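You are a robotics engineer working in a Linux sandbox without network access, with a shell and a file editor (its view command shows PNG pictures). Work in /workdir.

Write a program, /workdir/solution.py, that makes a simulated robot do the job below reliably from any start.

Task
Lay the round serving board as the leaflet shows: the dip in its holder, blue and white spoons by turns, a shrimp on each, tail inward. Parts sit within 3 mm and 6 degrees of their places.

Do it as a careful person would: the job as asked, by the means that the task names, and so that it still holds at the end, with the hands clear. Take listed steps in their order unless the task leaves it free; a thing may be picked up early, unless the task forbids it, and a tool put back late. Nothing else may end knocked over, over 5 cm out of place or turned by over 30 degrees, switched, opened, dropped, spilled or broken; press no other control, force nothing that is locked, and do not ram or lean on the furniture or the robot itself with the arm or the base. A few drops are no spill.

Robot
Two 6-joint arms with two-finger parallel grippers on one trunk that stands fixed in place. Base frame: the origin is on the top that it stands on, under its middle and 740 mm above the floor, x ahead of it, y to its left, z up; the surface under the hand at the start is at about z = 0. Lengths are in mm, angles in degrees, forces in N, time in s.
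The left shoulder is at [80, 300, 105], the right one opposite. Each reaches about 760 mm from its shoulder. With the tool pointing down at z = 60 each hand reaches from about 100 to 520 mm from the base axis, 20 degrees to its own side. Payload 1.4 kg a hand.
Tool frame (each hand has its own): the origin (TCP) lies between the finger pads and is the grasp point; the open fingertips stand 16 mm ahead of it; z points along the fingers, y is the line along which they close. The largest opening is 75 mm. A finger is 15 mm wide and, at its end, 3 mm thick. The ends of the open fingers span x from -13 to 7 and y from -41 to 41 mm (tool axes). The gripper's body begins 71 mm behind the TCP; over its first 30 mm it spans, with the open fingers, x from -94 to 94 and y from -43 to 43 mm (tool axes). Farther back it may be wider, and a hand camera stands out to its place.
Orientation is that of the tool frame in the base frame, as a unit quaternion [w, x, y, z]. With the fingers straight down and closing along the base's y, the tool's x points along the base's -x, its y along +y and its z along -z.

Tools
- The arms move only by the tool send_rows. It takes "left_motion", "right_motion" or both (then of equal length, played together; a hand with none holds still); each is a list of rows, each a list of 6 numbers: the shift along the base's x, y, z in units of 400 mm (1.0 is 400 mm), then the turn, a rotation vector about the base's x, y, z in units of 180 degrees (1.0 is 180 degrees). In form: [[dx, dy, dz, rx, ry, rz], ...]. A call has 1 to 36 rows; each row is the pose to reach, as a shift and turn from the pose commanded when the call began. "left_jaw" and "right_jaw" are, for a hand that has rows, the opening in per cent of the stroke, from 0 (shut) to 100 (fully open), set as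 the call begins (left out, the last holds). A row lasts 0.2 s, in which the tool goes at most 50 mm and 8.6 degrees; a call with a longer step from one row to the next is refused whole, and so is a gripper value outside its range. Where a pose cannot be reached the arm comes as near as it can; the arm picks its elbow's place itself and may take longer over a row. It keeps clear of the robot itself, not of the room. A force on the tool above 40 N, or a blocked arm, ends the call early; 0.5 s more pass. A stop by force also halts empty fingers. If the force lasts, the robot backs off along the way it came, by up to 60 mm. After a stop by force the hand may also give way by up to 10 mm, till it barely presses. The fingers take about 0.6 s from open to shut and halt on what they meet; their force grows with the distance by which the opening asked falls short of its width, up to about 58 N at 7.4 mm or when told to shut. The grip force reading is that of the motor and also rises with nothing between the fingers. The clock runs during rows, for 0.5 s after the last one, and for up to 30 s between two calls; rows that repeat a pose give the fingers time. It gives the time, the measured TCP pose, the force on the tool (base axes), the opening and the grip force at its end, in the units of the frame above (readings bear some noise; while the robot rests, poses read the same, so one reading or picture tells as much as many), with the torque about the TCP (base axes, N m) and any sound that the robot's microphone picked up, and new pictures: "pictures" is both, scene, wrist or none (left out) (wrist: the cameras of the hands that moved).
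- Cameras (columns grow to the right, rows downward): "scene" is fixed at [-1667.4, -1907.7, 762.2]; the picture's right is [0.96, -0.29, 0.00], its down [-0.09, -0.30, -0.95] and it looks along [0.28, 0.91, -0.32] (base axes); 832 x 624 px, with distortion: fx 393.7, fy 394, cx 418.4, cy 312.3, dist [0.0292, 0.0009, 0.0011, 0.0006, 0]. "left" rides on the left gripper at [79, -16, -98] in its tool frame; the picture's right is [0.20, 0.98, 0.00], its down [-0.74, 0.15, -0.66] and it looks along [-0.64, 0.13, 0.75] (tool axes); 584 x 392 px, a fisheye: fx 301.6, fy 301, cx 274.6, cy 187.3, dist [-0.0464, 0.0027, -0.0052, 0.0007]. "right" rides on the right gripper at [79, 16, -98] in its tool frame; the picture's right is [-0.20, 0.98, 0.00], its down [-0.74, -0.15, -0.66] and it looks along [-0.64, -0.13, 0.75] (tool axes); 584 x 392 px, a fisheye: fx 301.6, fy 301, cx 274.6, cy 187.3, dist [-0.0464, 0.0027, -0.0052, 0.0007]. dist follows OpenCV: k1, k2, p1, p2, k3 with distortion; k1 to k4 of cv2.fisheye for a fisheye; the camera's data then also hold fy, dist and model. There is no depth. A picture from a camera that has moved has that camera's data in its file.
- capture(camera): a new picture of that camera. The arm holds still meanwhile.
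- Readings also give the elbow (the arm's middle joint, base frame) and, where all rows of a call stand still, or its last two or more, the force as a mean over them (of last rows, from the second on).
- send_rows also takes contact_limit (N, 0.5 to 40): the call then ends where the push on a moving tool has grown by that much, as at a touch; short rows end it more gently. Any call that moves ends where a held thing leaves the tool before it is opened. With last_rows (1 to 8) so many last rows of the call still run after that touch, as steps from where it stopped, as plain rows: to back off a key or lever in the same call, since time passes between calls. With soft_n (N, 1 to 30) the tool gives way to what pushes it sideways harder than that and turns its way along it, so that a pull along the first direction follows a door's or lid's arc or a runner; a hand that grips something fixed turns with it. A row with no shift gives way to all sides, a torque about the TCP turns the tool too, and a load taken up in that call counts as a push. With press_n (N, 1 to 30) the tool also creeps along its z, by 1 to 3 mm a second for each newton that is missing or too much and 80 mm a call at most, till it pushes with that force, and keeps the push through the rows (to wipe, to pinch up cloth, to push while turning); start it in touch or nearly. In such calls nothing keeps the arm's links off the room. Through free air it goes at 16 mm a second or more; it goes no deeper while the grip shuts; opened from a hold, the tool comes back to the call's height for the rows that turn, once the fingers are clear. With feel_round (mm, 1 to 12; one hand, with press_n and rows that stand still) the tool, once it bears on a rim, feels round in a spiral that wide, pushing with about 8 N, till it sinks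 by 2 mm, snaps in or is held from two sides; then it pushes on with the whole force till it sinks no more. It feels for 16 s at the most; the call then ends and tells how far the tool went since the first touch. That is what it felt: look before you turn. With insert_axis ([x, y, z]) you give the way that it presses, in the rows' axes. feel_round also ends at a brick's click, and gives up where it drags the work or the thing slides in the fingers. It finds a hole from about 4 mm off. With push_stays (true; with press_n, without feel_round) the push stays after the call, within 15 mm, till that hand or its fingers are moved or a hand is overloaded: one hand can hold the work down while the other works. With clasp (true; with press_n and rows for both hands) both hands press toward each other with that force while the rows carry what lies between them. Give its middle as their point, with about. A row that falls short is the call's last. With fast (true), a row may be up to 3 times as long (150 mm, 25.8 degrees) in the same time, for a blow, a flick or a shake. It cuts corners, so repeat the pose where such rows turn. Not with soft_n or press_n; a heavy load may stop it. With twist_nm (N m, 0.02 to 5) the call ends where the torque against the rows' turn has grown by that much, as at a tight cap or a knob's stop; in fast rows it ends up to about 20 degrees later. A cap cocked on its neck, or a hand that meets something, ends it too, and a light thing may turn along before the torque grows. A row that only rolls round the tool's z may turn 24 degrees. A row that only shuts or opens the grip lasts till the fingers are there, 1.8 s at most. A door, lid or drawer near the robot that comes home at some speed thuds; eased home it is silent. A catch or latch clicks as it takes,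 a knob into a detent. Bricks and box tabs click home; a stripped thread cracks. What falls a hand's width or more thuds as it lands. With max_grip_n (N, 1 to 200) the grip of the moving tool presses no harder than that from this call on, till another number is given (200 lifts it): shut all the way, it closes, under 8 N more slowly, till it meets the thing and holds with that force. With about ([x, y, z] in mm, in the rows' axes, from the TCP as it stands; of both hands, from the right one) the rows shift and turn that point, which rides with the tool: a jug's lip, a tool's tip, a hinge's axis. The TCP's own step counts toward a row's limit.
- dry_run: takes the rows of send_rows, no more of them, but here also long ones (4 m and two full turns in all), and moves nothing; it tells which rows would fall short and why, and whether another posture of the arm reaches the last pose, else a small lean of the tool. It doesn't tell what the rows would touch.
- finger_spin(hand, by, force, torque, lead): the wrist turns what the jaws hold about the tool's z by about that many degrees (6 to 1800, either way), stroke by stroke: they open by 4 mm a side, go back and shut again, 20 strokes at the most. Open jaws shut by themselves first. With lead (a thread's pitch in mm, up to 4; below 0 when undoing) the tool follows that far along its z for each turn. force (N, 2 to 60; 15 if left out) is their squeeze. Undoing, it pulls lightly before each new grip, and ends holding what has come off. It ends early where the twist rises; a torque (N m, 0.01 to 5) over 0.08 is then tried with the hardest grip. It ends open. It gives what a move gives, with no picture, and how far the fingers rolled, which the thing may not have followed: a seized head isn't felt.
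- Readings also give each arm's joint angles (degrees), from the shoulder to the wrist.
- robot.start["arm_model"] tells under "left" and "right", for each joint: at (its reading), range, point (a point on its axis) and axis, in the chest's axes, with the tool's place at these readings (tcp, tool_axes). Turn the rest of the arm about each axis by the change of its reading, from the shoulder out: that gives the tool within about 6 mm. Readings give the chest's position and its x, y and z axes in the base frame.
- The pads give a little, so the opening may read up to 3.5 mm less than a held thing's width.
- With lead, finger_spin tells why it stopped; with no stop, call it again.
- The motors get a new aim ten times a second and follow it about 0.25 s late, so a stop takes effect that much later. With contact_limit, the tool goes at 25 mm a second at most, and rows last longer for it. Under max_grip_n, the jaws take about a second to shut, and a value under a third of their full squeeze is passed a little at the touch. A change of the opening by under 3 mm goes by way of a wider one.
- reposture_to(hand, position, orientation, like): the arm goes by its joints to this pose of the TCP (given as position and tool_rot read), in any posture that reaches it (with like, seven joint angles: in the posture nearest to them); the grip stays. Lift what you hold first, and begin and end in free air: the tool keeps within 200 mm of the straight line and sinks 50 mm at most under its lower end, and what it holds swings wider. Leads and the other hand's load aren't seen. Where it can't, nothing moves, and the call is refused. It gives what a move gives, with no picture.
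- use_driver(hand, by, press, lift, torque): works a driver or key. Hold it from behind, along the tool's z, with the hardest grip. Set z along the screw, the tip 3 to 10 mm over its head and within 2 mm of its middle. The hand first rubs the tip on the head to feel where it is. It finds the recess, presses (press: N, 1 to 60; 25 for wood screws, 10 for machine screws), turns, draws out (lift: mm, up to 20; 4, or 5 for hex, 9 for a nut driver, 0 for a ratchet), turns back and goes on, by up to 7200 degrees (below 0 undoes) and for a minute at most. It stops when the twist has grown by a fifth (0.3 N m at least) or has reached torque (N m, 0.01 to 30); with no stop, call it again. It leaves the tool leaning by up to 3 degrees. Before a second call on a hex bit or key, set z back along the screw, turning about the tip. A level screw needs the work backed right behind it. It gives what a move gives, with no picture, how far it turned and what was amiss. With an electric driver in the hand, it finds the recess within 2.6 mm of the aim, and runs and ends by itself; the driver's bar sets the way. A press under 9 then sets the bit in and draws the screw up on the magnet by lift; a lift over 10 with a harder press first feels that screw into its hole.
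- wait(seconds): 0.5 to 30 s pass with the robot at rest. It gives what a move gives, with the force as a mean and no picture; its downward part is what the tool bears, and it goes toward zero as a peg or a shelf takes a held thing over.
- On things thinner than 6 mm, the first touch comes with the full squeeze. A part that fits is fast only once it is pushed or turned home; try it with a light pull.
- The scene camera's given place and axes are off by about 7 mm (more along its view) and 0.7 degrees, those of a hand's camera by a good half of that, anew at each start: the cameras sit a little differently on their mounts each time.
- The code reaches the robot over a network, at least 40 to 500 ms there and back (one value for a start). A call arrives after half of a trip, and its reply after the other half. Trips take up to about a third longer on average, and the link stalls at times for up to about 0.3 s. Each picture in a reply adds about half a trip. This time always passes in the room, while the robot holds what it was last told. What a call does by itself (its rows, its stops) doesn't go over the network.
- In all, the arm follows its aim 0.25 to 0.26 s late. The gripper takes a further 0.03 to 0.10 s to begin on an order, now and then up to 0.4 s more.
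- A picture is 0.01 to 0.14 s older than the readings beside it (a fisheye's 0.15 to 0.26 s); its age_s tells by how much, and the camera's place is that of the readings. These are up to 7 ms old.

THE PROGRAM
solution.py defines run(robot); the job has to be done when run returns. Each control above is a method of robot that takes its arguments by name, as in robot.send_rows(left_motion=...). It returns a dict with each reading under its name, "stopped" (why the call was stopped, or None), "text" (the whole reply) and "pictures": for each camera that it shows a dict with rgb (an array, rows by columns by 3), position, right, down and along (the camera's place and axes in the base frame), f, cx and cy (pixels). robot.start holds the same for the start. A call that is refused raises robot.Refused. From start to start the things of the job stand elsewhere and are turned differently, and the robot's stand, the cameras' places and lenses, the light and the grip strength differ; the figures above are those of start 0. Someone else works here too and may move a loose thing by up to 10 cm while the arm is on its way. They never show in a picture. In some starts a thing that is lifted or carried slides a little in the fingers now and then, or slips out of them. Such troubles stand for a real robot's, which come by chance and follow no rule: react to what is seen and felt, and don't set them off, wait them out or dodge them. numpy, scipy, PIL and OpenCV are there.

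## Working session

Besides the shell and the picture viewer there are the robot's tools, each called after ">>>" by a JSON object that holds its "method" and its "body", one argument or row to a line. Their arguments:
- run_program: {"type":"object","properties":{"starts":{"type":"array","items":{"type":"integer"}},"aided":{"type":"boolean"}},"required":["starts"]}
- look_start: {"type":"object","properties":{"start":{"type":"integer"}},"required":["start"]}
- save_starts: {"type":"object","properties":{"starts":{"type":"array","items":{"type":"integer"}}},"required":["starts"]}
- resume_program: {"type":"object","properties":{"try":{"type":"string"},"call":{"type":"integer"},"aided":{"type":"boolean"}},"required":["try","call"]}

Start 0 reads:
time_s: 0.0
left_position: [396.7, 295.4, 112.9]
left_tool_rot: [-0.008, -0.002, 1.0, -0.003]
left_ft_force: [0.9, -0.3, -0.5]
left_torque: [-0.01, 0.0, -0.01]
left_gripper_width: 75.1
left_gripper_force: 0.1
left_joint angles: [0.5, 25.2, 0.0, 76.6, 79.1, 89.6, 0.7]
left_elbow: [192.8, 299.0, 344.0]
right_position: [396.3, -295.7, 119.2]
right_tool_rot: [-0.017, 0.003, 1.0, 0.003]
right_ft_force: [-0.7, 0.0, 0.0]
right_torque: [-0.02, 0.0, 0.0]
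right_gripper_width: 75.1
right_gripper_force: 0.1
right_joint angles: [0.5, 26.4, 0.0, 73.7, 82.0, 89.7, 0.8]
right_elbow: [196.9, -298.9, 341.9]
chest position: [-0.0, -0.1, 105.1]
chest axes: [[1.0, 0.0, 0.0], [0.0, 1.0, 0.0], [0.0, 0.0, 1.0]]
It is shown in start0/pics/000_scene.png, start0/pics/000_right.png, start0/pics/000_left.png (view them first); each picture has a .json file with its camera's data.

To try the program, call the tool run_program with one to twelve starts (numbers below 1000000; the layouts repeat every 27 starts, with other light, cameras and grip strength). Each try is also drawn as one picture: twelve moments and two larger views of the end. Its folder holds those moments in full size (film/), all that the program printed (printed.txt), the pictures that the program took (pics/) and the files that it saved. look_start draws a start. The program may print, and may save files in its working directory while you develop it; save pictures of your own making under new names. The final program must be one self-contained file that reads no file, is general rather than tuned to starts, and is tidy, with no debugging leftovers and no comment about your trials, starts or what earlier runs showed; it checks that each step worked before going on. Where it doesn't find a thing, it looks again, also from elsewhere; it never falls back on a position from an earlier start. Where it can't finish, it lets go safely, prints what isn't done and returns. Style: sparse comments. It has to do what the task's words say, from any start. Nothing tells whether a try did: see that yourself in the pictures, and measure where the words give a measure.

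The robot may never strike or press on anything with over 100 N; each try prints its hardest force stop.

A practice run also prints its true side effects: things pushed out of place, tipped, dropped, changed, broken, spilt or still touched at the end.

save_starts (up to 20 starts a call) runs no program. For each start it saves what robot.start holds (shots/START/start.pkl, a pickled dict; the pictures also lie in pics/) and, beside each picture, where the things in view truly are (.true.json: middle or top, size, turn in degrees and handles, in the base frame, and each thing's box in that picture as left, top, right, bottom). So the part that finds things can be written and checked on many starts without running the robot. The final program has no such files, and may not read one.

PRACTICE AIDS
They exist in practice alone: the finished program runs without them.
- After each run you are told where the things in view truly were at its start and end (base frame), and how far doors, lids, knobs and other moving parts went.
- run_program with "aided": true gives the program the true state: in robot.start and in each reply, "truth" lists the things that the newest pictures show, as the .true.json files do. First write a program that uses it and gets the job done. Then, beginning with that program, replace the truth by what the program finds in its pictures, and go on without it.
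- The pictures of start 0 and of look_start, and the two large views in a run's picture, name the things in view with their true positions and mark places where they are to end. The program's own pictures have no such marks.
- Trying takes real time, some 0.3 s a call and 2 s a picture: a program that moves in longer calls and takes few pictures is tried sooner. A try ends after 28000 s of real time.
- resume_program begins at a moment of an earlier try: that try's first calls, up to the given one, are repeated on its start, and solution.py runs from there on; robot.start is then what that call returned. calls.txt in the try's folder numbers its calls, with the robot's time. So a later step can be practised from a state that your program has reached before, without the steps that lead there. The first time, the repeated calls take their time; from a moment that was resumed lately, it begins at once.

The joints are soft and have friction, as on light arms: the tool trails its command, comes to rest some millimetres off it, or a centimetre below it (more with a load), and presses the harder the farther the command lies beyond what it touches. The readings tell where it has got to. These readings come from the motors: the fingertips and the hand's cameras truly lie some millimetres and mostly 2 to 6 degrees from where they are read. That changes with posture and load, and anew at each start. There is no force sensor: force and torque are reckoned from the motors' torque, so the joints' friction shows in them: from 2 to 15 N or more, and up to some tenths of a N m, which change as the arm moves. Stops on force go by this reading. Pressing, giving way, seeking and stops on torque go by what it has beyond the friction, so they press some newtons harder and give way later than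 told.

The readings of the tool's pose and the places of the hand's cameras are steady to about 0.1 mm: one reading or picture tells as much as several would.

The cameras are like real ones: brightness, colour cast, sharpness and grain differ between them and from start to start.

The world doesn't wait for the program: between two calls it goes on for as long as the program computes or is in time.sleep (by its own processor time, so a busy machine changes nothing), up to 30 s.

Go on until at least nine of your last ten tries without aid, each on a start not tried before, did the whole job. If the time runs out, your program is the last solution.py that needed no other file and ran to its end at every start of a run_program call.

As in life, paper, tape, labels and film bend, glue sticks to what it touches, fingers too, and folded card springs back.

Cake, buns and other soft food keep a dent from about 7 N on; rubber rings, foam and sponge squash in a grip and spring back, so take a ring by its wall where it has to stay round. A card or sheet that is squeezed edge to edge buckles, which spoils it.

```bash
cd /workdir; ls -laR . | head -50; for f in start0/pics/*.json; do echo $f; cat $f; echo; done; nproc; free -g
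```

```text
.:
total 16
drwxr-xr-x  4 agent agent 4096 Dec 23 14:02 .
drwxr-xr-x 22 root  root  4096 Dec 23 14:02 ..
drwxr-xr-x  2 agent agent 4096 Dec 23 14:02 pics
drwxr-xr-x  3 agent agent 4096 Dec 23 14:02 start0

./pics:
total 8
drwxr-xr-x 2 agent agent 4096 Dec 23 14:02 .
drwxr-xr-x 4 agent agent 4096 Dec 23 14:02 ..

./start0:
total 12
drwxr-xr-x 3 agent agent 4096 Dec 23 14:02 .
drwxr-xr-x 4 agent agent 4096 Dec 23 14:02 ..
drwxr-xr-x 2 agent agent 4096 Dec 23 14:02 pics

./start0/pics:
total 1328
drwxr-xr-x 2 agent agent   4096 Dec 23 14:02 .
drwxr-xr-x 3 agent agent   4096 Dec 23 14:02 ..
-rw-r--r-- 1 agent agent    271 Jan  1  1970 000_left.json
-rw-r--r-- 1 agent agent 319472 Jan  1  1970 000_left.png
-rw-r--r-- 1 agent agent    275 Jan  1  1970 000_right.json
-rw-r--r-- 1 agent agent 350671 Jan  1  1970 000_right.png
-rw-r--r-- 1 agent agent    275 Jan  1  1970 000_scene.json
-rw-r--r-- 1 agent agent 665602 Jan  1  1970 000_scene.png
start0/pics/000_left.json
{"position": [319.6, 280.0, 211.9], "right": [-0.2067, 0.9784, -0.0038], "down": [0.749, 0.1608, 0.6429], "along": [0.6296, 0.1299, -0.766], "f": 301.6, "cx": 274.6, "cy": 187.3, "fy": 301.0, "dist": [-0.0464, 0.0027, -0.0052, 0.0007], "model": "fisheye", "age_s": 0.188}
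start0/pics/000_right.json
{"position": [320.7, -279.7, 220.2], "right": [0.2075, 0.9782, -0.0037], "down": [0.7611, -0.1591, 0.6289], "along": [0.6145, -0.1334, -0.7776], "f": 301.6, "cx": 274.6, "cy": 187.3, "fy": 301.0, "dist": [-0.0464, 0.0027, -0.0052, 0.0007], "model": "fisheye", "age_s": 0.232}
start0/pics/000_scene.json
{"position": [-1667.4, -1907.7, 762.2], "right": [0.9564, -0.292, 0.0], "down": [-0.0927, -0.3037, -0.9483], "along": [0.2769, 0.9069, -0.3175], "f": 393.7, "cx": 418.4, "cy": 312.3, "fy": 394.0, "dist": [0.0292, 0.0009, 0.0011, 0.0006, 0], "model": "radial", "age_s": 0.047}
2
               total        used        free      shared  buff/cache   available
Mem:               3           0           3           0           0           3
Swap:              0           0           0
```

View /workdir/start0/pics/000_scene.png

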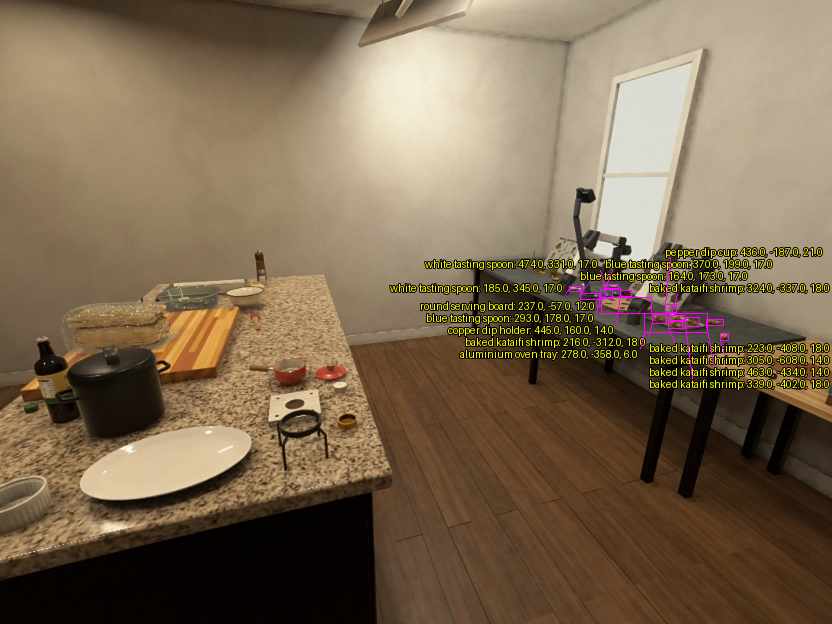

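View /workdir/start0/pics/000_right.png

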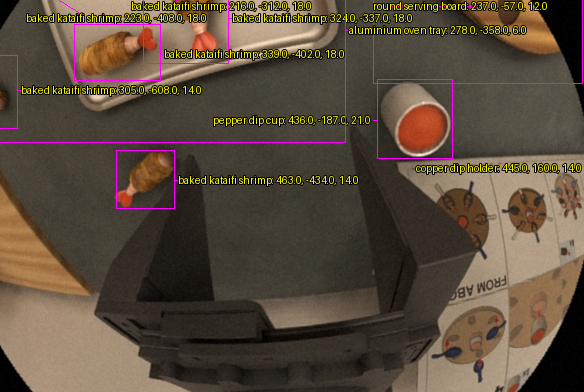

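View /workdir/start0/pics/000_left.png

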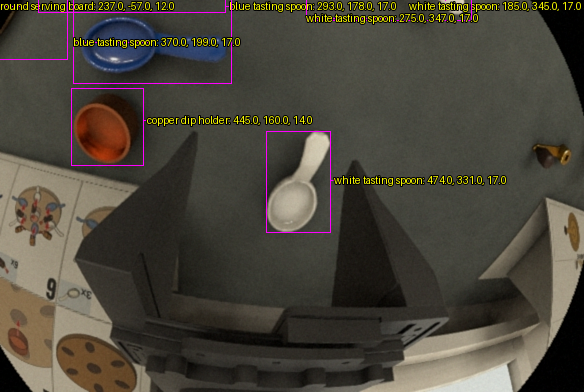

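>>> {"method": "save_starts", "body": {
  "starts": [0,1,2,3,4,5,6,7,8,9,10,11]
}}

```text
shots/0: start.pkl, pics/000_scene.true.json, pics/000_right.true.json, pics/000_left.true.json
shots/1: start.pkl, pics/000_scene.true.json, pics/000_right.true.json, pics/000_left.true.json
shots/2: start.pkl, pics/000_scene.true.json, pics/000_right.true.json, pics/000_left.true.json
shots/3: start.pkl, pics/000_scene.true.json, pics/000_right.true.json, pics/000_left.true.json
shots/4: start.pkl, pics/000_scene.true.json, pics/000_right.true.json, pics/000_left.true.json
shots/5: start.pkl, pics/000_scene.true.json, pics/000_right.true.json, pics/000_left.true.json
shots/6: start.pkl, pics/000_scene.true.json, pics/000_right.true.json, pics/000_left.true.json
shots/7: start.pkl, pics/000_scene.true.json, pics/000_right.true.json, pics/000_left.true.json
shots/8: start.pkl, pics/000_scene.true.json, pics/000_right.true.json, pics/000_left.true.json
shots/9: start.pkl, pics/000_scene.true.json, pics/000_right.true.json, pics/000_left.true.json
shots/10: start.pkl, pics/000_scene.true.json, pics/000_right.true.json, pics/000_left.true.json
shots/11: start.pkl, pics/000_scene.true.json, pics/000_right.true.json, pics/000_left.true.json
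```

>>> {"method": "look_start", "body": {
  "start": 1
}}

```text
time_s: 0.0
left_position: [397.2, 294.9, 123.4]
left_tool_rot: [-0.008, 0.0, 1.0, -0.004]
left_ft_force: [-0.3, -0.4, 0.0]
left_torque: [-0.02, -0.02, -0.02]
left_gripper_width: 75.0
left_gripper_force: 0.1
left_joint angles: [0.5, 25.4, 0.0, 73.9, 81.6, 89.5, 0.6]
left_elbow: [193.1, 299.0, 343.0]
right_position: [398.4, -295.6, 117.2]
right_tool_rot: [-0.006, 0.002, 1.0, 0.004]
right_ft_force: [-0.1, 0.1, -0.2]
right_torque: [-0.01, -0.01, 0.01]
right_gripper_width: 75.0
right_gripper_force: 0.1
right_joint angles: [0.5, 25.5, 0.0, 75.2, 80.0, 89.5, 0.7]
right_elbow: [193.0, -298.9, 343.1]
chest position: [0.0, -0.1, 104.9]
chest axes: [[1.0, 0.0, 0.0], [0.0, 1.0, 0.0], [0.0, 0.0, 1.0]]
pictures: runs/002_start1/pics/000_scene.png, runs/002_start1/pics/000_right.png, runs/002_start1/pics/000_left.png
```

```bash
cd /workdir; ls -R shots/0 runs; cat shots/0/pics/000_scene.true.json; echo; cat shots/0/pics/000_left.true.json; python3 -c "
import pickle
d=pickle.load(open('shots/0/start.pkl','rb'))
for k,v in d.items():
    if k=='pictures':
        for c,p in v.items(): print(c,{a:(b if a!='rgb' else b.shape) for a,b in p.items()})
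    else: print(k,repr(v))
"; python3 -c "import cv2,scipy,numpy,sys;print(cv2.__version__,scipy.__version__,numpy.__version__,sys.version)"; pip list 2>/dev/null; which gcc g++ cc
```

```text
runs:
002_start1

runs/002_start1:
pics

runs/002_start1/pics:
000_left.json
000_left.png
000_right.json
000_right.png
000_scene.json
000_scene.png

shots/0:
pics
start.pkl

shots/0/pics:
000_left.json
000_left.png
000_left.true.json
000_right.json
000_right.png
000_right.true.json
000_scene.json
000_scene.png
000_scene.true.json
{"time_s": 0.0, "things": [{"name": "round serving board", "centre": [237.0, -57.0, 12.0], "size": [270.0, 270.0, 23.0], "yaw": -82.0, "tilt": 0, "foot_top_z": [0.0, 23.0], "box": [601, 297, 651, 313]}, {"name": "blue tasting spoon", "centre": [164.0, 173.0, 17.0], "size": [118.0, 44.0, 34.0], "yaw": 151.0, "tilt": 0, "foot_top_z": [0.0, 34.0], "box": [580, 293, 599, 299]}, {"name": "baked kataifi shrimp", "centre": [216.0, -312.0, 18.0], "size": [73.0, 27.0, 29.0], "yaw": -82.0, "tilt": 0, "foot_top_z": [4.0, 33.0], "box": [652, 314, 666, 323]}, {"name": "white tasting spoon", "centre": [185.0, 345.0, 17.0], "size": [118.0, 44.0, 34.0], "yaw": -95.0, "tilt": 0, "foot_top_z": [0.0, 34.0], "box": [569, 286, 581, 291]}, {"name": "baked kataifi shrimp", "centre": [223.0, -408.0, 18.0], "size": [73.0, 27.0, 29.0], "yaw": -91.0, "tilt": 0, "foot_top_z": [4.0, 33.0], "box": [668, 320, 682, 328]}, {"name": "blue tasting spoon", "centre": [293.0, 178.0, 17.0], "size": [118.0, 44.0, 34.0], "yaw": 81.0, "tilt": 0, "foot_top_z": [0.0, 34.0], "box": [600, 289, 612, 298]}, {"name": "baked kataifi shrimp", "centre": [324.0, -337.0, 18.0], "size": [73.0, 27.0, 29.0], "yaw": -175.0, "tilt": 0, "foot_top_z": [4.0, 33.0], "box": [671, 315, 684, 321]}, {"name": "white tasting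 spoon", "centre": [275.0, 347.0, 17.0], "size": [118.0, 44.0, 34.0], "yaw": 74.0, "tilt": 0, "foot_top_z": [0.0, 34.0]}, {"name": "baked kataifi shrimp", "centre": [305.0, -608.0, 14.0], "size": [73.0, 27.0, 29.0], "yaw": 46.0, "tilt": 0, "foot_top_z": [0.0, 29.0], "box": [720, 333, 728, 340]}, {"name": "blue tasting spoon", "centre": [370.0, 199.0, 17.0], "size": [118.0, 44.0, 34.0], "yaw": 94.0, "tilt": 0, "foot_top_z": [0.0, 34.0], "box": [605, 288, 620, 297]}, {"name": "baked kataifi shrimp", "centre": [463.0, -434.0, 14.0], "size": [73.0, 27.0, 29.0], "yaw": 117.0, "tilt": 0, "foot_top_z": [0.0, 29.0], "box": [706, 319, 723, 325]}, {"name": "white tasting spoon", "centre": [474.0, 331.0, 17.0], "size": [118.0, 44.0, 34.0], "yaw": 179.0, "tilt": 0, "foot_top_z": [0.0, 34.0], "box": [604, 284, 618, 289]}, {"name": "baked kataifi shrimp", "centre": [339.0, -402.0, 18.0], "size": [73.0, 27.0, 29.0], "yaw": -90.0, "tilt": 0, "foot_top_z": [4.0, 33.0], "box": [685, 317, 699, 326]}, {"name": "copper dip holder", "centre": [445.0, 160.0, 14.0], "size": [57.0, 57.0, 28.0], "yaw": -90.0, "tilt": 0, "foot_top_z": [0.0, 28.0], "box": [620, 290, 631, 296]}, {"name": "pepper dip cup", "centre": [436.0, -187.0, 21.0], "size": [48.0, 48.0, 41.0], "yaw": -168.0, "tilt": 0, "foot_top_z": [0.0, 41.0], "box": [665, 304, 676, 312]}, {"name": "aluminium oven tray", "centre": [278.0, -358.0, 6.0], "size": [215.0, 200.0, 12.0], "yaw": -87.0, "tilt": 0, "foot_top_z": [0.0, 12.0], "box": [644, 313, 707, 332]}]}
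{"time_s": 0.0, "things": [{"name": "round serving board", "centre": [237.0, -57.0, 12.0], "size": [270.0, 270.0, 23.0], "yaw": -82.0, "tilt": 0, "foot_top_z": [0.0, 23.0], "box": [-27, -80, 67, 59]}, {"name": "blue tasting spoon", "centre": [164.0, 173.0, 17.0], "size": [118.0, 44.0, 34.0], "yaw": 151.0, "tilt": 0, "foot_top_z": [0.0, 34.0]}, {"name": "baked kataifi shrimp", "centre": [216.0, -312.0, 18.0], "size": [73.0, 27.0, 29.0], "yaw": -82.0, "tilt": 0, "foot_top_z": [4.0, 33.0]}, {"name": "white tasting spoon", "centre": [185.0, 345.0, 17.0], "size": [118.0, 44.0, 34.0], "yaw": -95.0, "tilt": 0, "foot_top_z": [0.0, 34.0], "box": [410, -111, 480, -73]}, {"name": "baked kataifi shrimp", "centre": [223.0, -408.0, 18.0], "size": [73.0, 27.0, 29.0], "yaw": -91.0, "tilt": 0, "foot_top_z": [4.0, 33.0]}, {"name": "blue tasting spoon", "centre": [293.0, 178.0, 17.0], "size": [118.0, 44.0, 34.0], "yaw": 81.0, "tilt": 0, "foot_top_z": [0.0, 34.0], "box": [38, -111, 225, 12]}, {"name": "baked kataifi shrimp", "centre": [324.0, -337.0, 18.0], "size": [73.0, 27.0, 29.0], "yaw": -175.0, "tilt": 0, "foot_top_z": [4.0, 33.0]}, {"name": "white tasting spoon", "centre": [275.0, 347.0, 17.0], "size": [118.0, 44.0, 34.0], "yaw": 74.0, "tilt": 0, "foot_top_z": [0.0, 34.0], "box": [306, -101, 471, 20]}, {"name": "baked kataifi shrimp", "centre": [305.0, -608.0, 14.0], "size": [73.0, 27.0, 29.0], "yaw": 46.0, "tilt": 0, "foot_top_z": [0.0, 29.0]}, {"name": "blue tasting spoon", "centre": [370.0, 199.0, 17.0], "size": [118.0, 44.0, 34.0], "yaw": 94.0, "tilt": 0, "foot_top_z": [0.0, 34.0], "box": [73, -1, 231, 83]}, {"name": "baked kataifi shrimp", "centre": [463.0, -434.0, 14.0], "size": [73.0, 27.0, 29.0], "yaw": 117.0, "tilt": 0, "foot_top_z": [0.0, 29.0]}, {"name": "white tasting spoon",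 "centre": [474.0, 331.0, 17.0], "size": [118.0, 44.0, 34.0], "yaw": 179.0, "tilt": 0, "foot_top_z": [0.0, 34.0], "box": [266, 131, 330, 232]}, {"name": "baked kataifi shrimp", "centre": [339.0, -402.0, 18.0], "size": [73.0, 27.0, 29.0], "yaw": -90.0, "tilt": 0, "foot_top_z": [4.0, 33.0]}, {"name": "copper dip holder", "centre": [445.0, 160.0, 14.0], "size": [57.0, 57.0, 28.0], "yaw": -90.0, "tilt": 0, "foot_top_z": [0.0, 28.0], "box": [71, 88, 143, 165]}, {"name": "pepper dip cup", "centre": [436.0, -187.0, 21.0], "size": [48.0, 48.0, 41.0], "yaw": -168.0, "tilt": 0, "foot_top_z": [0.0, 41.0]}, {"name": "aluminium oven tray", "centre": [278.0, -358.0, 6.0], "size": [215.0, 200.0, 12.0], "yaw": -87.0, "tilt": 0, "foot_top_z": [0.0, 12.0]}]}stopped None
text 'time_s: 0.0\nleft_position: [396.7, 295.4, 112.9]\nleft_tool_rot: [-0.008, -0.002, 1.0, -0.003]\nleft_ft_force: [0.9, -0.3, -0.5]\nleft_torque: [-0.01, 0.0, -0.01]\nleft_gripper_width: 75.1\nleft_gripper_force: 0.1\nleft_joint angles: [0.5, 25.2, 0.0, 76.6, 79.1, 89.6, 0.7]\nleft_elbow: [192.8, 299.0, 344.0]\nright_position: [396.3, -295.7, 119.2]\nright_tool_rot: [-0.017, 0.003, 1.0, 0.003]\nright_ft_force: [-0.7, 0.0, 0.0]\nright_torque: [-0.02, 0.0, 0.0]\nright_gripper_width: 75.1\nright_gripper_force: 0.1\nright_joint angles: [0.5, 26.4, 0.0, 73.7, 82.0, 89.7, 0.8]\nright_elbow: [196.9, -298.9, 341.9]\nchest position: [-0.0, -0.1, 105.1]\nchest axes: [[1.0, 0.0, 0.0], [0.0, 1.0, 0.0], [0.0, 0.0, 1.0]]'
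time_s 0.0
left_position [396.7, 295.4, 112.9]
left_tool_rot [-0.008, -0.002, 1.0, -0.003]
left_ft_force [0.9, -0.3, -0.5]
left_torque [-0.01, 0.0, -0.01]
left_gripper_width 75.1
left_gripper_force 0.1
left_joint angles [0.5, 25.2, 0.0, 76.6, 79.1, 89.6, 0.7]
left_elbow [192.8, 299.0, 344.0]
right_position [396.3, -295.7, 119.2]
right_tool_rot [-0.017, 0.003, 1.0, 0.003]
right_ft_force [-0.7, 0.0, 0.0]
right_torque [-0.02, 0.0, 0.0]
right_gripper_width 75.1
right_gripper_force 0.1
right_joint angles [0.5, 26.4, 0.0, 73.7, 82.0, 89.7, 0.8]
right_elbow [196.9, -298.9, 341.9]
chest position [-0.0, -0.1, 105.1]
chest axes [[1.0, 0.0, 0.0], [0.0, 1.0, 0.0], [0.0, 0.0, 1.0]]
scene {'position': array([-1667.4, -1907.7,   762.2]), 'right': array([ 0.9564, -0.292 ,  0.    ]), 'down': array([-0.0927, -0.3037, -0.9483]), 'along': array([ 0.2769,  0.9069, -0.3175]), 'f': 393.7, 'cx': 418.4, 'cy': 312.3, 'fy': 394.0, 'dist': array([0.0292, 0.0009, 0.0011, 0.0006, 0.    ]), 'model': 'radial', 'age_s': 0.047, 'rgb': (624, 832, 3)}
right {'position': array([ 320.7, -279.7,  220.2]), 'right': array([ 0.2075,  0.9782, -0.0037]), 'down': array([ 0.7611, -0.1591,  0.6289]), 'along': array([ 0.6145, -0.1334, -0.7776]), 'f': 301.6, 'cx': 274.6, 'cy': 187.3, 'fy': 301.0, 'dist': array([-0.0464,  0.0027, -0.0052,  0.0007]), 'model': 'fisheye', 'age_s': 0.232, 'rgb': (392, 584, 3)}
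left {'position': array([319.6, 280. , 211.9]), 'right': array([-0.2067,  0.9784, -0.0038]), 'down': array([0.749 , 0.1608, 0.6429]), 'along': array([ 0.6296,  0.1299, -0.766 ]), 'f': 301.6, 'cx': 274.6, 'cy': 187.3, 'fy': 301.0, 'dist': array([-0.0464,  0.0027, -0.0052,  0.0007]), 'model': 'fisheye', 'age_s': 0.188, 'rgb': (392, 584, 3)}
arm_model {'left': {'at': [0.48, 25.24, 0.0, 76.58, 79.12, 89.61, 0.68], 'range': [[-148.0, 173.0], [-88.0, 118.0], [0.0, 0.0], [2.0, 175.0], [-88.0, 88.0], [2.0, 178.0], [-118.0, 118.0]], 'point': [[60.0, 300.0, -40.9], [80.0, 299.8, 0.0], [80.0, 299.8, 0.0], [192.6, 298.9, 238.8], [444.7, 296.7, 247.4], [482.9, 296.4, 172.7], [442.9, 296.5, 138.1]], 'axis': [[0.0, 0.0, -1.0], [0.0084, 1.0, 0.0], [0.0, 0.0, 0.0], [0.0084, 1.0, 0.0], [0.0084, 1.0, 0.0], [0.9998, -0.0084, -0.0164], [0.0164, 0.0067, 0.9998]], 'slides': [False, False, False, False, False, False, False], 'tcp': [396.7, 295.5, 7.8], 'tool_axes': [[-0.9999, -0.0035, 0.0164], [-0.0036, 1.0, -0.0066], [-0.0164, -0.0067, -0.9998]]}, 'right': {'at': [0.48, 26.35, 0.0, 73.72, 81.97, 89.7, 0.76], 'range': [[-148.0, 173.0], [-88.0, 118.0], [0.0, 0.0], [2.0, 175.0], [-88.0, 88.0], [2.0, 178.0], [-118.0, 118.0]], 'point': [[60.0, -300.0, -40.9], [80.0, -299.8, 0.0], [80.0, -299.8, 0.0], [197.2, -298.8, 236.6], [448.9, -296.7, 252.8], [485.7, -296.4, 177.5], [445.0, -296.6, 143.6]], 'axis': [[0.0, 0.0, 1.0], [-0.0084, 1.0, 0.0], [0.0, 0.0, 0.0], [-0.0084, 1.0, 0.0], [-0.0084, 1.0, 0.0], [-0.9993, -0.0084, 0.0357], [-0.0357, 0.0049, -0.9994]], 'slides': [False, False, False, False, False, False, False], 'tcp': [396.3, -295.7, 14.2], 'tool_axes': [[-0.9994, 0.0049, 0.0358], [0.0051, 1.0, 0.0047], [-0.0357, 0.0049, -0.9994]]}}
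4.12.0 1.16.1 2.3.5 3.13.15 (main, Aug  5 2026, 12:25:43) [GCC 15.3.0]which: no gcc in (/usr/local/sbin:/usr/local/bin:/usr/sbin:/usr/bin:/sbin:/bin)
which: no g++ in (/usr/local/sbin:/usr/local/bin:/usr/sbin:/usr/bin:/sbin:/bin)
which: no cc in (/usr/local/sbin:/usr/local/bin:/usr/sbin:/usr/bin:/sbin:/bin)
```

View /workdir/runs/002_start1/pics/000_scene.png

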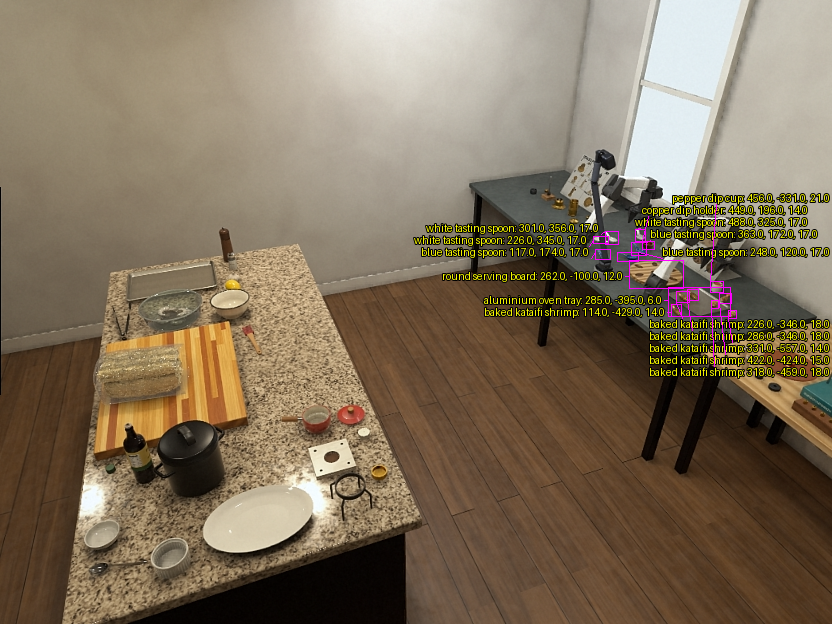

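View /workdir/runs/002_start1/pics/000_right.png

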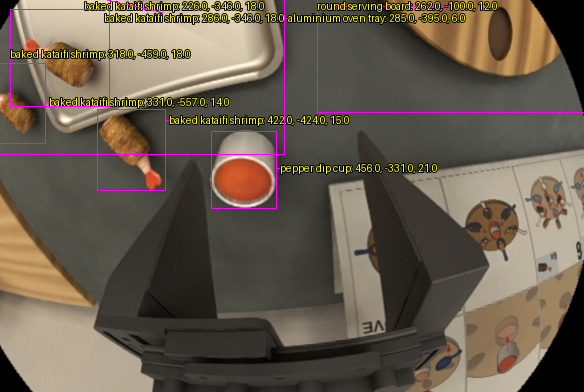

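View /workdir/runs/002_start1/pics/000_left.png

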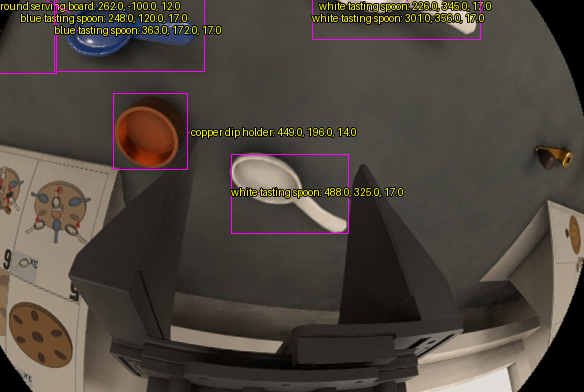

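>>> {"method": "save_starts", "body": {
  "starts": [12,13,14,15,16,17,18,19,20,21,22,23,24,25,26]
}}

```text
shots/12: start.pkl, pics/000_scene.true.json, pics/000_right.true.json, pics/000_left.true.json
shots/13: start.pkl, pics/000_scene.true.json, pics/000_right.true.json, pics/000_left.true.json
shots/14: start.pkl, pics/000_scene.true.json, pics/000_right.true.json, pics/000_left.true.json
shots/15: start.pkl, pics/000_scene.true.json, pics/000_right.true.json, pics/000_left.true.json
shots/16: start.pkl, pics/000_scene.true.json, pics/000_right.true.json, pics/000_left.true.json
shots/17: start.pkl, pics/000_scene.true.json, pics/000_right.true.json, pics/000_left.true.json
shots/18: start.pkl, pics/000_scene.true.json, pics/000_right.true.json, pics/000_left.true.json
shots/19: start.pkl, pics/000_scene.true.json, pics/000_right.true.json, pics/000_left.true.json
shots/20: start.pkl, pics/000_scene.true.json, pics/000_right.true.json, pics/000_left.true.json
shots/21: start.pkl, pics/000_scene.true.json, pics/000_right.true.json, pics/000_left.true.json
shots/22: start.pkl, pics/000_scene.true.json, pics/000_right.true.json, pics/000_left.true.json
shots/23: start.pkl, pics/000_scene.true.json, pics/000_right.true.json, pics/000_left.true.json
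shots/24: start.pkl, pics/000_scene.true.json, pics/000_right.true.json, pics/000_left.true.json
shots/25: start.pkl, pics/000_scene.true.json, pics/000_right.true.json, pics/000_left.true.json
shots/26: start.pkl, pics/000_scene.true.json, pics/000_right.true.json, pics/000_left.true.json
```

```bash
cd /workdir; mkdir -p dev view; cat > dev/layouts.py <<'E'
import json,numpy as np,cv2,glob
col={'round':(60,120,170),'blue':(255,80,0),'white':(255,255,255),'baked':(0,200,255),'copper':(0,90,220),'pepper':(0,0,255),'aluminium':(150,150,150)}
ims=[]
al={}
for s in range(27):
    d=json.load(open(f'shots/{s}/pics/000_scene.true.json'))
    im=np.zeros((260,500,3),np.uint8)+30
    k=0.36
    P=lambda x,y:(int(250-y*k),int(240-x*k))
    for y in (300,-300): cv2.circle(im,P(60,y),int(45*k),(0,255,0),1)
    for t in d['things']:
        c=t['centre'];n=t['name'].split()[0];a=np.radians(t['yaw']);L,W,_=t['size']
        al.setdefault(t['name'],[]).append(c+t['size']+[t['yaw'],t['tilt']])
        if n in('round','copper','pepper'):
            cv2.circle(im,P(*c[:2]),int(L/2*k),col[n],1)
        else:
            u=np.array([np.cos(a),np.sin(a)]);v=np.array([-u[1],u[0]])
            pts=[P(*(c[:2]+u*i*L/2+v*j*W/2)) for i,j in((1,1),(1,-1),(-1,-1),(-1,1))]
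            cv2.polylines(im,[np.array(pts)],True,col.get(n,(255,0,255)),1)
            cv2.circle(im,P(*(c[:2]+u*L/2)),2,col.get(n,(255,0,255)),-1)
    cv2.putText(im,str(s),(5,20),0,0.6,(255,255,255))
    cv2.rectangle(im,(0,0),(499,259),(90,90,90))
    ims.append(im)
cv2.imwrite('view/lay1.png',np.vstack([np.hstack(ims[i*3:i*3+3]) for i in range(5)]))
cv2.imwrite('view/lay2.png',np.vstack([np.hstack(ims[i*3:i*3+3]) for i in range(5,9)]))
for n,v in al.items():
    v=np.array(v);print(n,len(v),v.min(0),v.max(0))
print(np.array(al['round serving board'])[:,[0,1,6]])
E
python3 dev/layouts.py; for i in $(seq 0 26); do python3 -c "
import json;d=json.load(open('shots/$i/pics/000_scene.json'));e=json.load(open('shots/$i/pics/000_left.json'));print($i,d['position'],d['f'],e['f'],e['cx'],e['cy'],e['dist'],e['position'])"; done
```

```text
round serving board 27 [ 237. -410.   12.  270.  270.   23. -178.    0.] [347. 271.  12. 270. 270.  23. 180.   0.]
blue tasting spoon 75 [  43. -187.   17.  118.   44.   34. -151.    0.] [471. 543.  17. 118.  44.  34. 159.   0.]
baked kataifi shrimp 159 [   8. -876.   14.   73.   27.   29. -175.    0.] [551.  95.  18.  73.  27.  29. 179.   2.]
white tasting spoon 81 [  49.  -49.   17.  118.   44.   34. -179.    0.] [520. 739.  17. 118.  44.  34. 179.   0.]
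copper dip holder 27 [ 445. -156.   14.   57.   57.   28. -165.    0.] [582. 558.  14.  57.  57.  28. 120.   0.]
pepper dip cup 27 [  65. -722.   21.   48.   48.   41. -168.    0.] [586.  79.  21.  48.  48.  41. 177.   0.]
aluminium oven tray 14 [ 196. -425.    6.  215.  200.   12.  -97.    0.] [373. -29.   6. 215. 200.  12. -75.   0.]
brass crank 10 [367. 338.  17.  90.  24.  34. -78.   0.] [367. 438.  17.  90.  24.  34. -78.   0.]
domed brass lid 7 [240. 350.  12.  56.  56.  25. -90.   0.] [240. 950.  12.  56.  56.  25. -90.   0.]
leaflet 5 [557.  -6. 133. 420. 193. 265. -95.   0.] [607. 271. 133. 420. 193. 265. -89.   0.]
[[ 237.  -57.  -82.]
 [ 262. -100.   -6.]
 [ 317. -366.  -87.]
 [ 288.  236.  -95.]
 [ 264. -376.  -93.]
 [ 306.  225.  -84.]
 [ 327. -269. -100.]
 [ 275. -377.  -87.]
 [ 335. -357.   87.]
 [ 279.  -77.  -88.]
 [ 292.   20.   60.]
 [ 264. -362.  -86.]
 [ 260.   34.   20.]
 [ 270.  128.  180.]
 [ 319. -254.  -92.]
 [ 296. -367.  -91.]
 [ 313.  189.  -96.]
 [ 321.  -66.  180.]
 [ 266.  271. -178.]
 [ 278. -343.   10.]
 [ 300.  221.  -93.]
 [ 347.  242.    1.]
 [ 315. -410.  -88.]
 [ 318.  210.  -78.]
 [ 303.  252.  -87.]
 [ 275.  249.  178.]
 [ 327.  239.  -98.]]
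0 [-1667.4, -1907.7, 762.2] 393.7 301.6 274.6 187.3 [-0.0464, 0.0027, -0.0052, 0.0007] [319.6, 280.0, 211.9]
1 [-1920.6, -2262.3, 1574.9] 586.9 301.6 274.6 187.3 [-0.0464, 0.0027, -0.0052, 0.0007] [320.3, 280.2, 222.2]
2 [-598.9, -2016.8, 1177.3] 385.9 301.6 274.6 187.3 [-0.0464, 0.0027, -0.0052, 0.0007] [320.2, 280.3, 212.0]
3 [-3146.0, -1909.5, 1162.3] 807.3 301.6 274.6 187.3 [-0.0464, 0.0027, -0.0052, 0.0007] [319.9, 279.3, 212.3]
4 [-1419.7, -2861.1, 1068.7] 559.0 301.6 274.6 187.3 [-0.0464, 0.0027, -0.0052, 0.0007] [319.6, 279.0, 216.1]
5 [-657.5, -1740.7, 1528.5] 501.3 301.6 274.6 187.3 [-0.0464, 0.0027, -0.0052, 0.0007] [81.1, 523.1, 225.0]
6 [-1025.5, -2553.4, 524.9] 460.0 301.6 274.6 187.3 [-0.0464, 0.0027, -0.0052, 0.0007] [317.9, 279.6, 216.1]
7 [-389.3, -1590.0, 1581.3] 403.0 301.6 274.6 187.3 [-0.0464, 0.0027, -0.0052, 0.0007] [320.6, 279.2, 209.9]
8 [-459.3, -1991.8, 1175.8] 390.4 301.6 274.6 187.3 [-0.0464, 0.0027, -0.0052, 0.0007] [320.2, 279.0, 211.8]
9 [-2137.9, -1747.0, 1325.9] 530.8 301.6 274.6 187.3 [-0.0464, 0.0027, -0.0052, 0.0007] [320.3, 279.2, 211.4]
10 [-1426.6, -2286.7, 1559.4] 564.1 301.6 274.6 187.3 [-0.0464, 0.0027, -0.0052, 0.0007] [320.2, 279.1, 212.0]
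11 [-818.7, -2606.2, 545.0] 467.4 301.6 274.6 187.3 [-0.0464, 0.0027, -0.0052, 0.0007] [319.6, 279.0, 223.8]
12 [-1880.3, -1715.9, 1447.4] 489.4 301.6 274.6 187.3 [-0.0464, 0.0027, -0.0052, 0.0007] [319.9, 279.0, 202.5]
13 [-1283.4, -2255.5, 1532.0] 532.1 301.6 274.6 187.3 [-0.0464, 0.0027, -0.0052, 0.0007] [319.6, 278.9, 212.8]
14 [-1133.2, -2142.0, 756.8] 398.9 301.6 274.6 187.3 [-0.0464, 0.0027, -0.0052, 0.0007] [319.9, 279.2, 214.3]
15 [-1604.7, -2930.4, 716.6] 550.2 301.6 274.6 187.3 [-0.0464, 0.0027, -0.0052, 0.0007] [319.7, 278.7, 211.1]
16 [-1964.9, -1105.5, 1241.3] 389.3 301.6 274.6 187.3 [-0.0464, 0.0027, -0.0052, 0.0007] [109.8, 611.2, 207.1]
17 [-1200.5, -2312.2, 611.0] 468.4 301.6 274.6 187.3 [-0.0464, 0.0027, -0.0052, 0.0007] [320.6, 279.6, 215.2]
18 [-1591.9, -2074.5, 1601.5] 557.1 301.6 274.6 187.3 [-0.0464, 0.0027, -0.0052, 0.0007] [110.4, 610.2, 208.2]
19 [-747.0, -2456.5, 1102.4] 466.9 301.6 274.6 187.3 [-0.0464, 0.0027, -0.0052, 0.0007] [321.1, 279.0, 212.1]
20 [-777.7, -1214.2, 1603.3] 421.3 301.6 274.6 187.3 [-0.0464, 0.0027, -0.0052, 0.0007] [110.7, 612.0, 203.6]
21 [-660.9, -1316.4, 1461.6] 408.4 301.6 274.6 187.3 [-0.0464, 0.0027, -0.0052, 0.0007] [110.1, 611.3, 208.7]
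22 [-996.3, -2350.9, 1348.7] 467.5 301.6 274.6 187.3 [-0.0464, 0.0027, -0.0052, 0.0007] [320.4, 280.2, 225.8]
23 [-3031.3, -2041.3, 1117.1] 778.0 301.6 274.6 187.3 [-0.0464, 0.0027, -0.0052, 0.0007] [321.0, 279.8, 211.2]
24 [-502.6, -1389.2, 1324.8] 408.6 301.6 274.6 187.3 [-0.0464, 0.0027, -0.0052, 0.0007] [111.5, 612.2, 218.2]
25 [-737.4, 1639.0, 1498.4] 391.7 301.6 274.6 187.3 [-0.0464, 0.0027, -0.0052, 0.0007] [320.9, 279.7, 207.4]
26 [-2665.3, -2240.9, 1425.4] 739.3 301.6 274.6 187.3 [-0.0464, 0.0027, -0.0052, 0.0007] [111.2, 612.3, 206.0]
```

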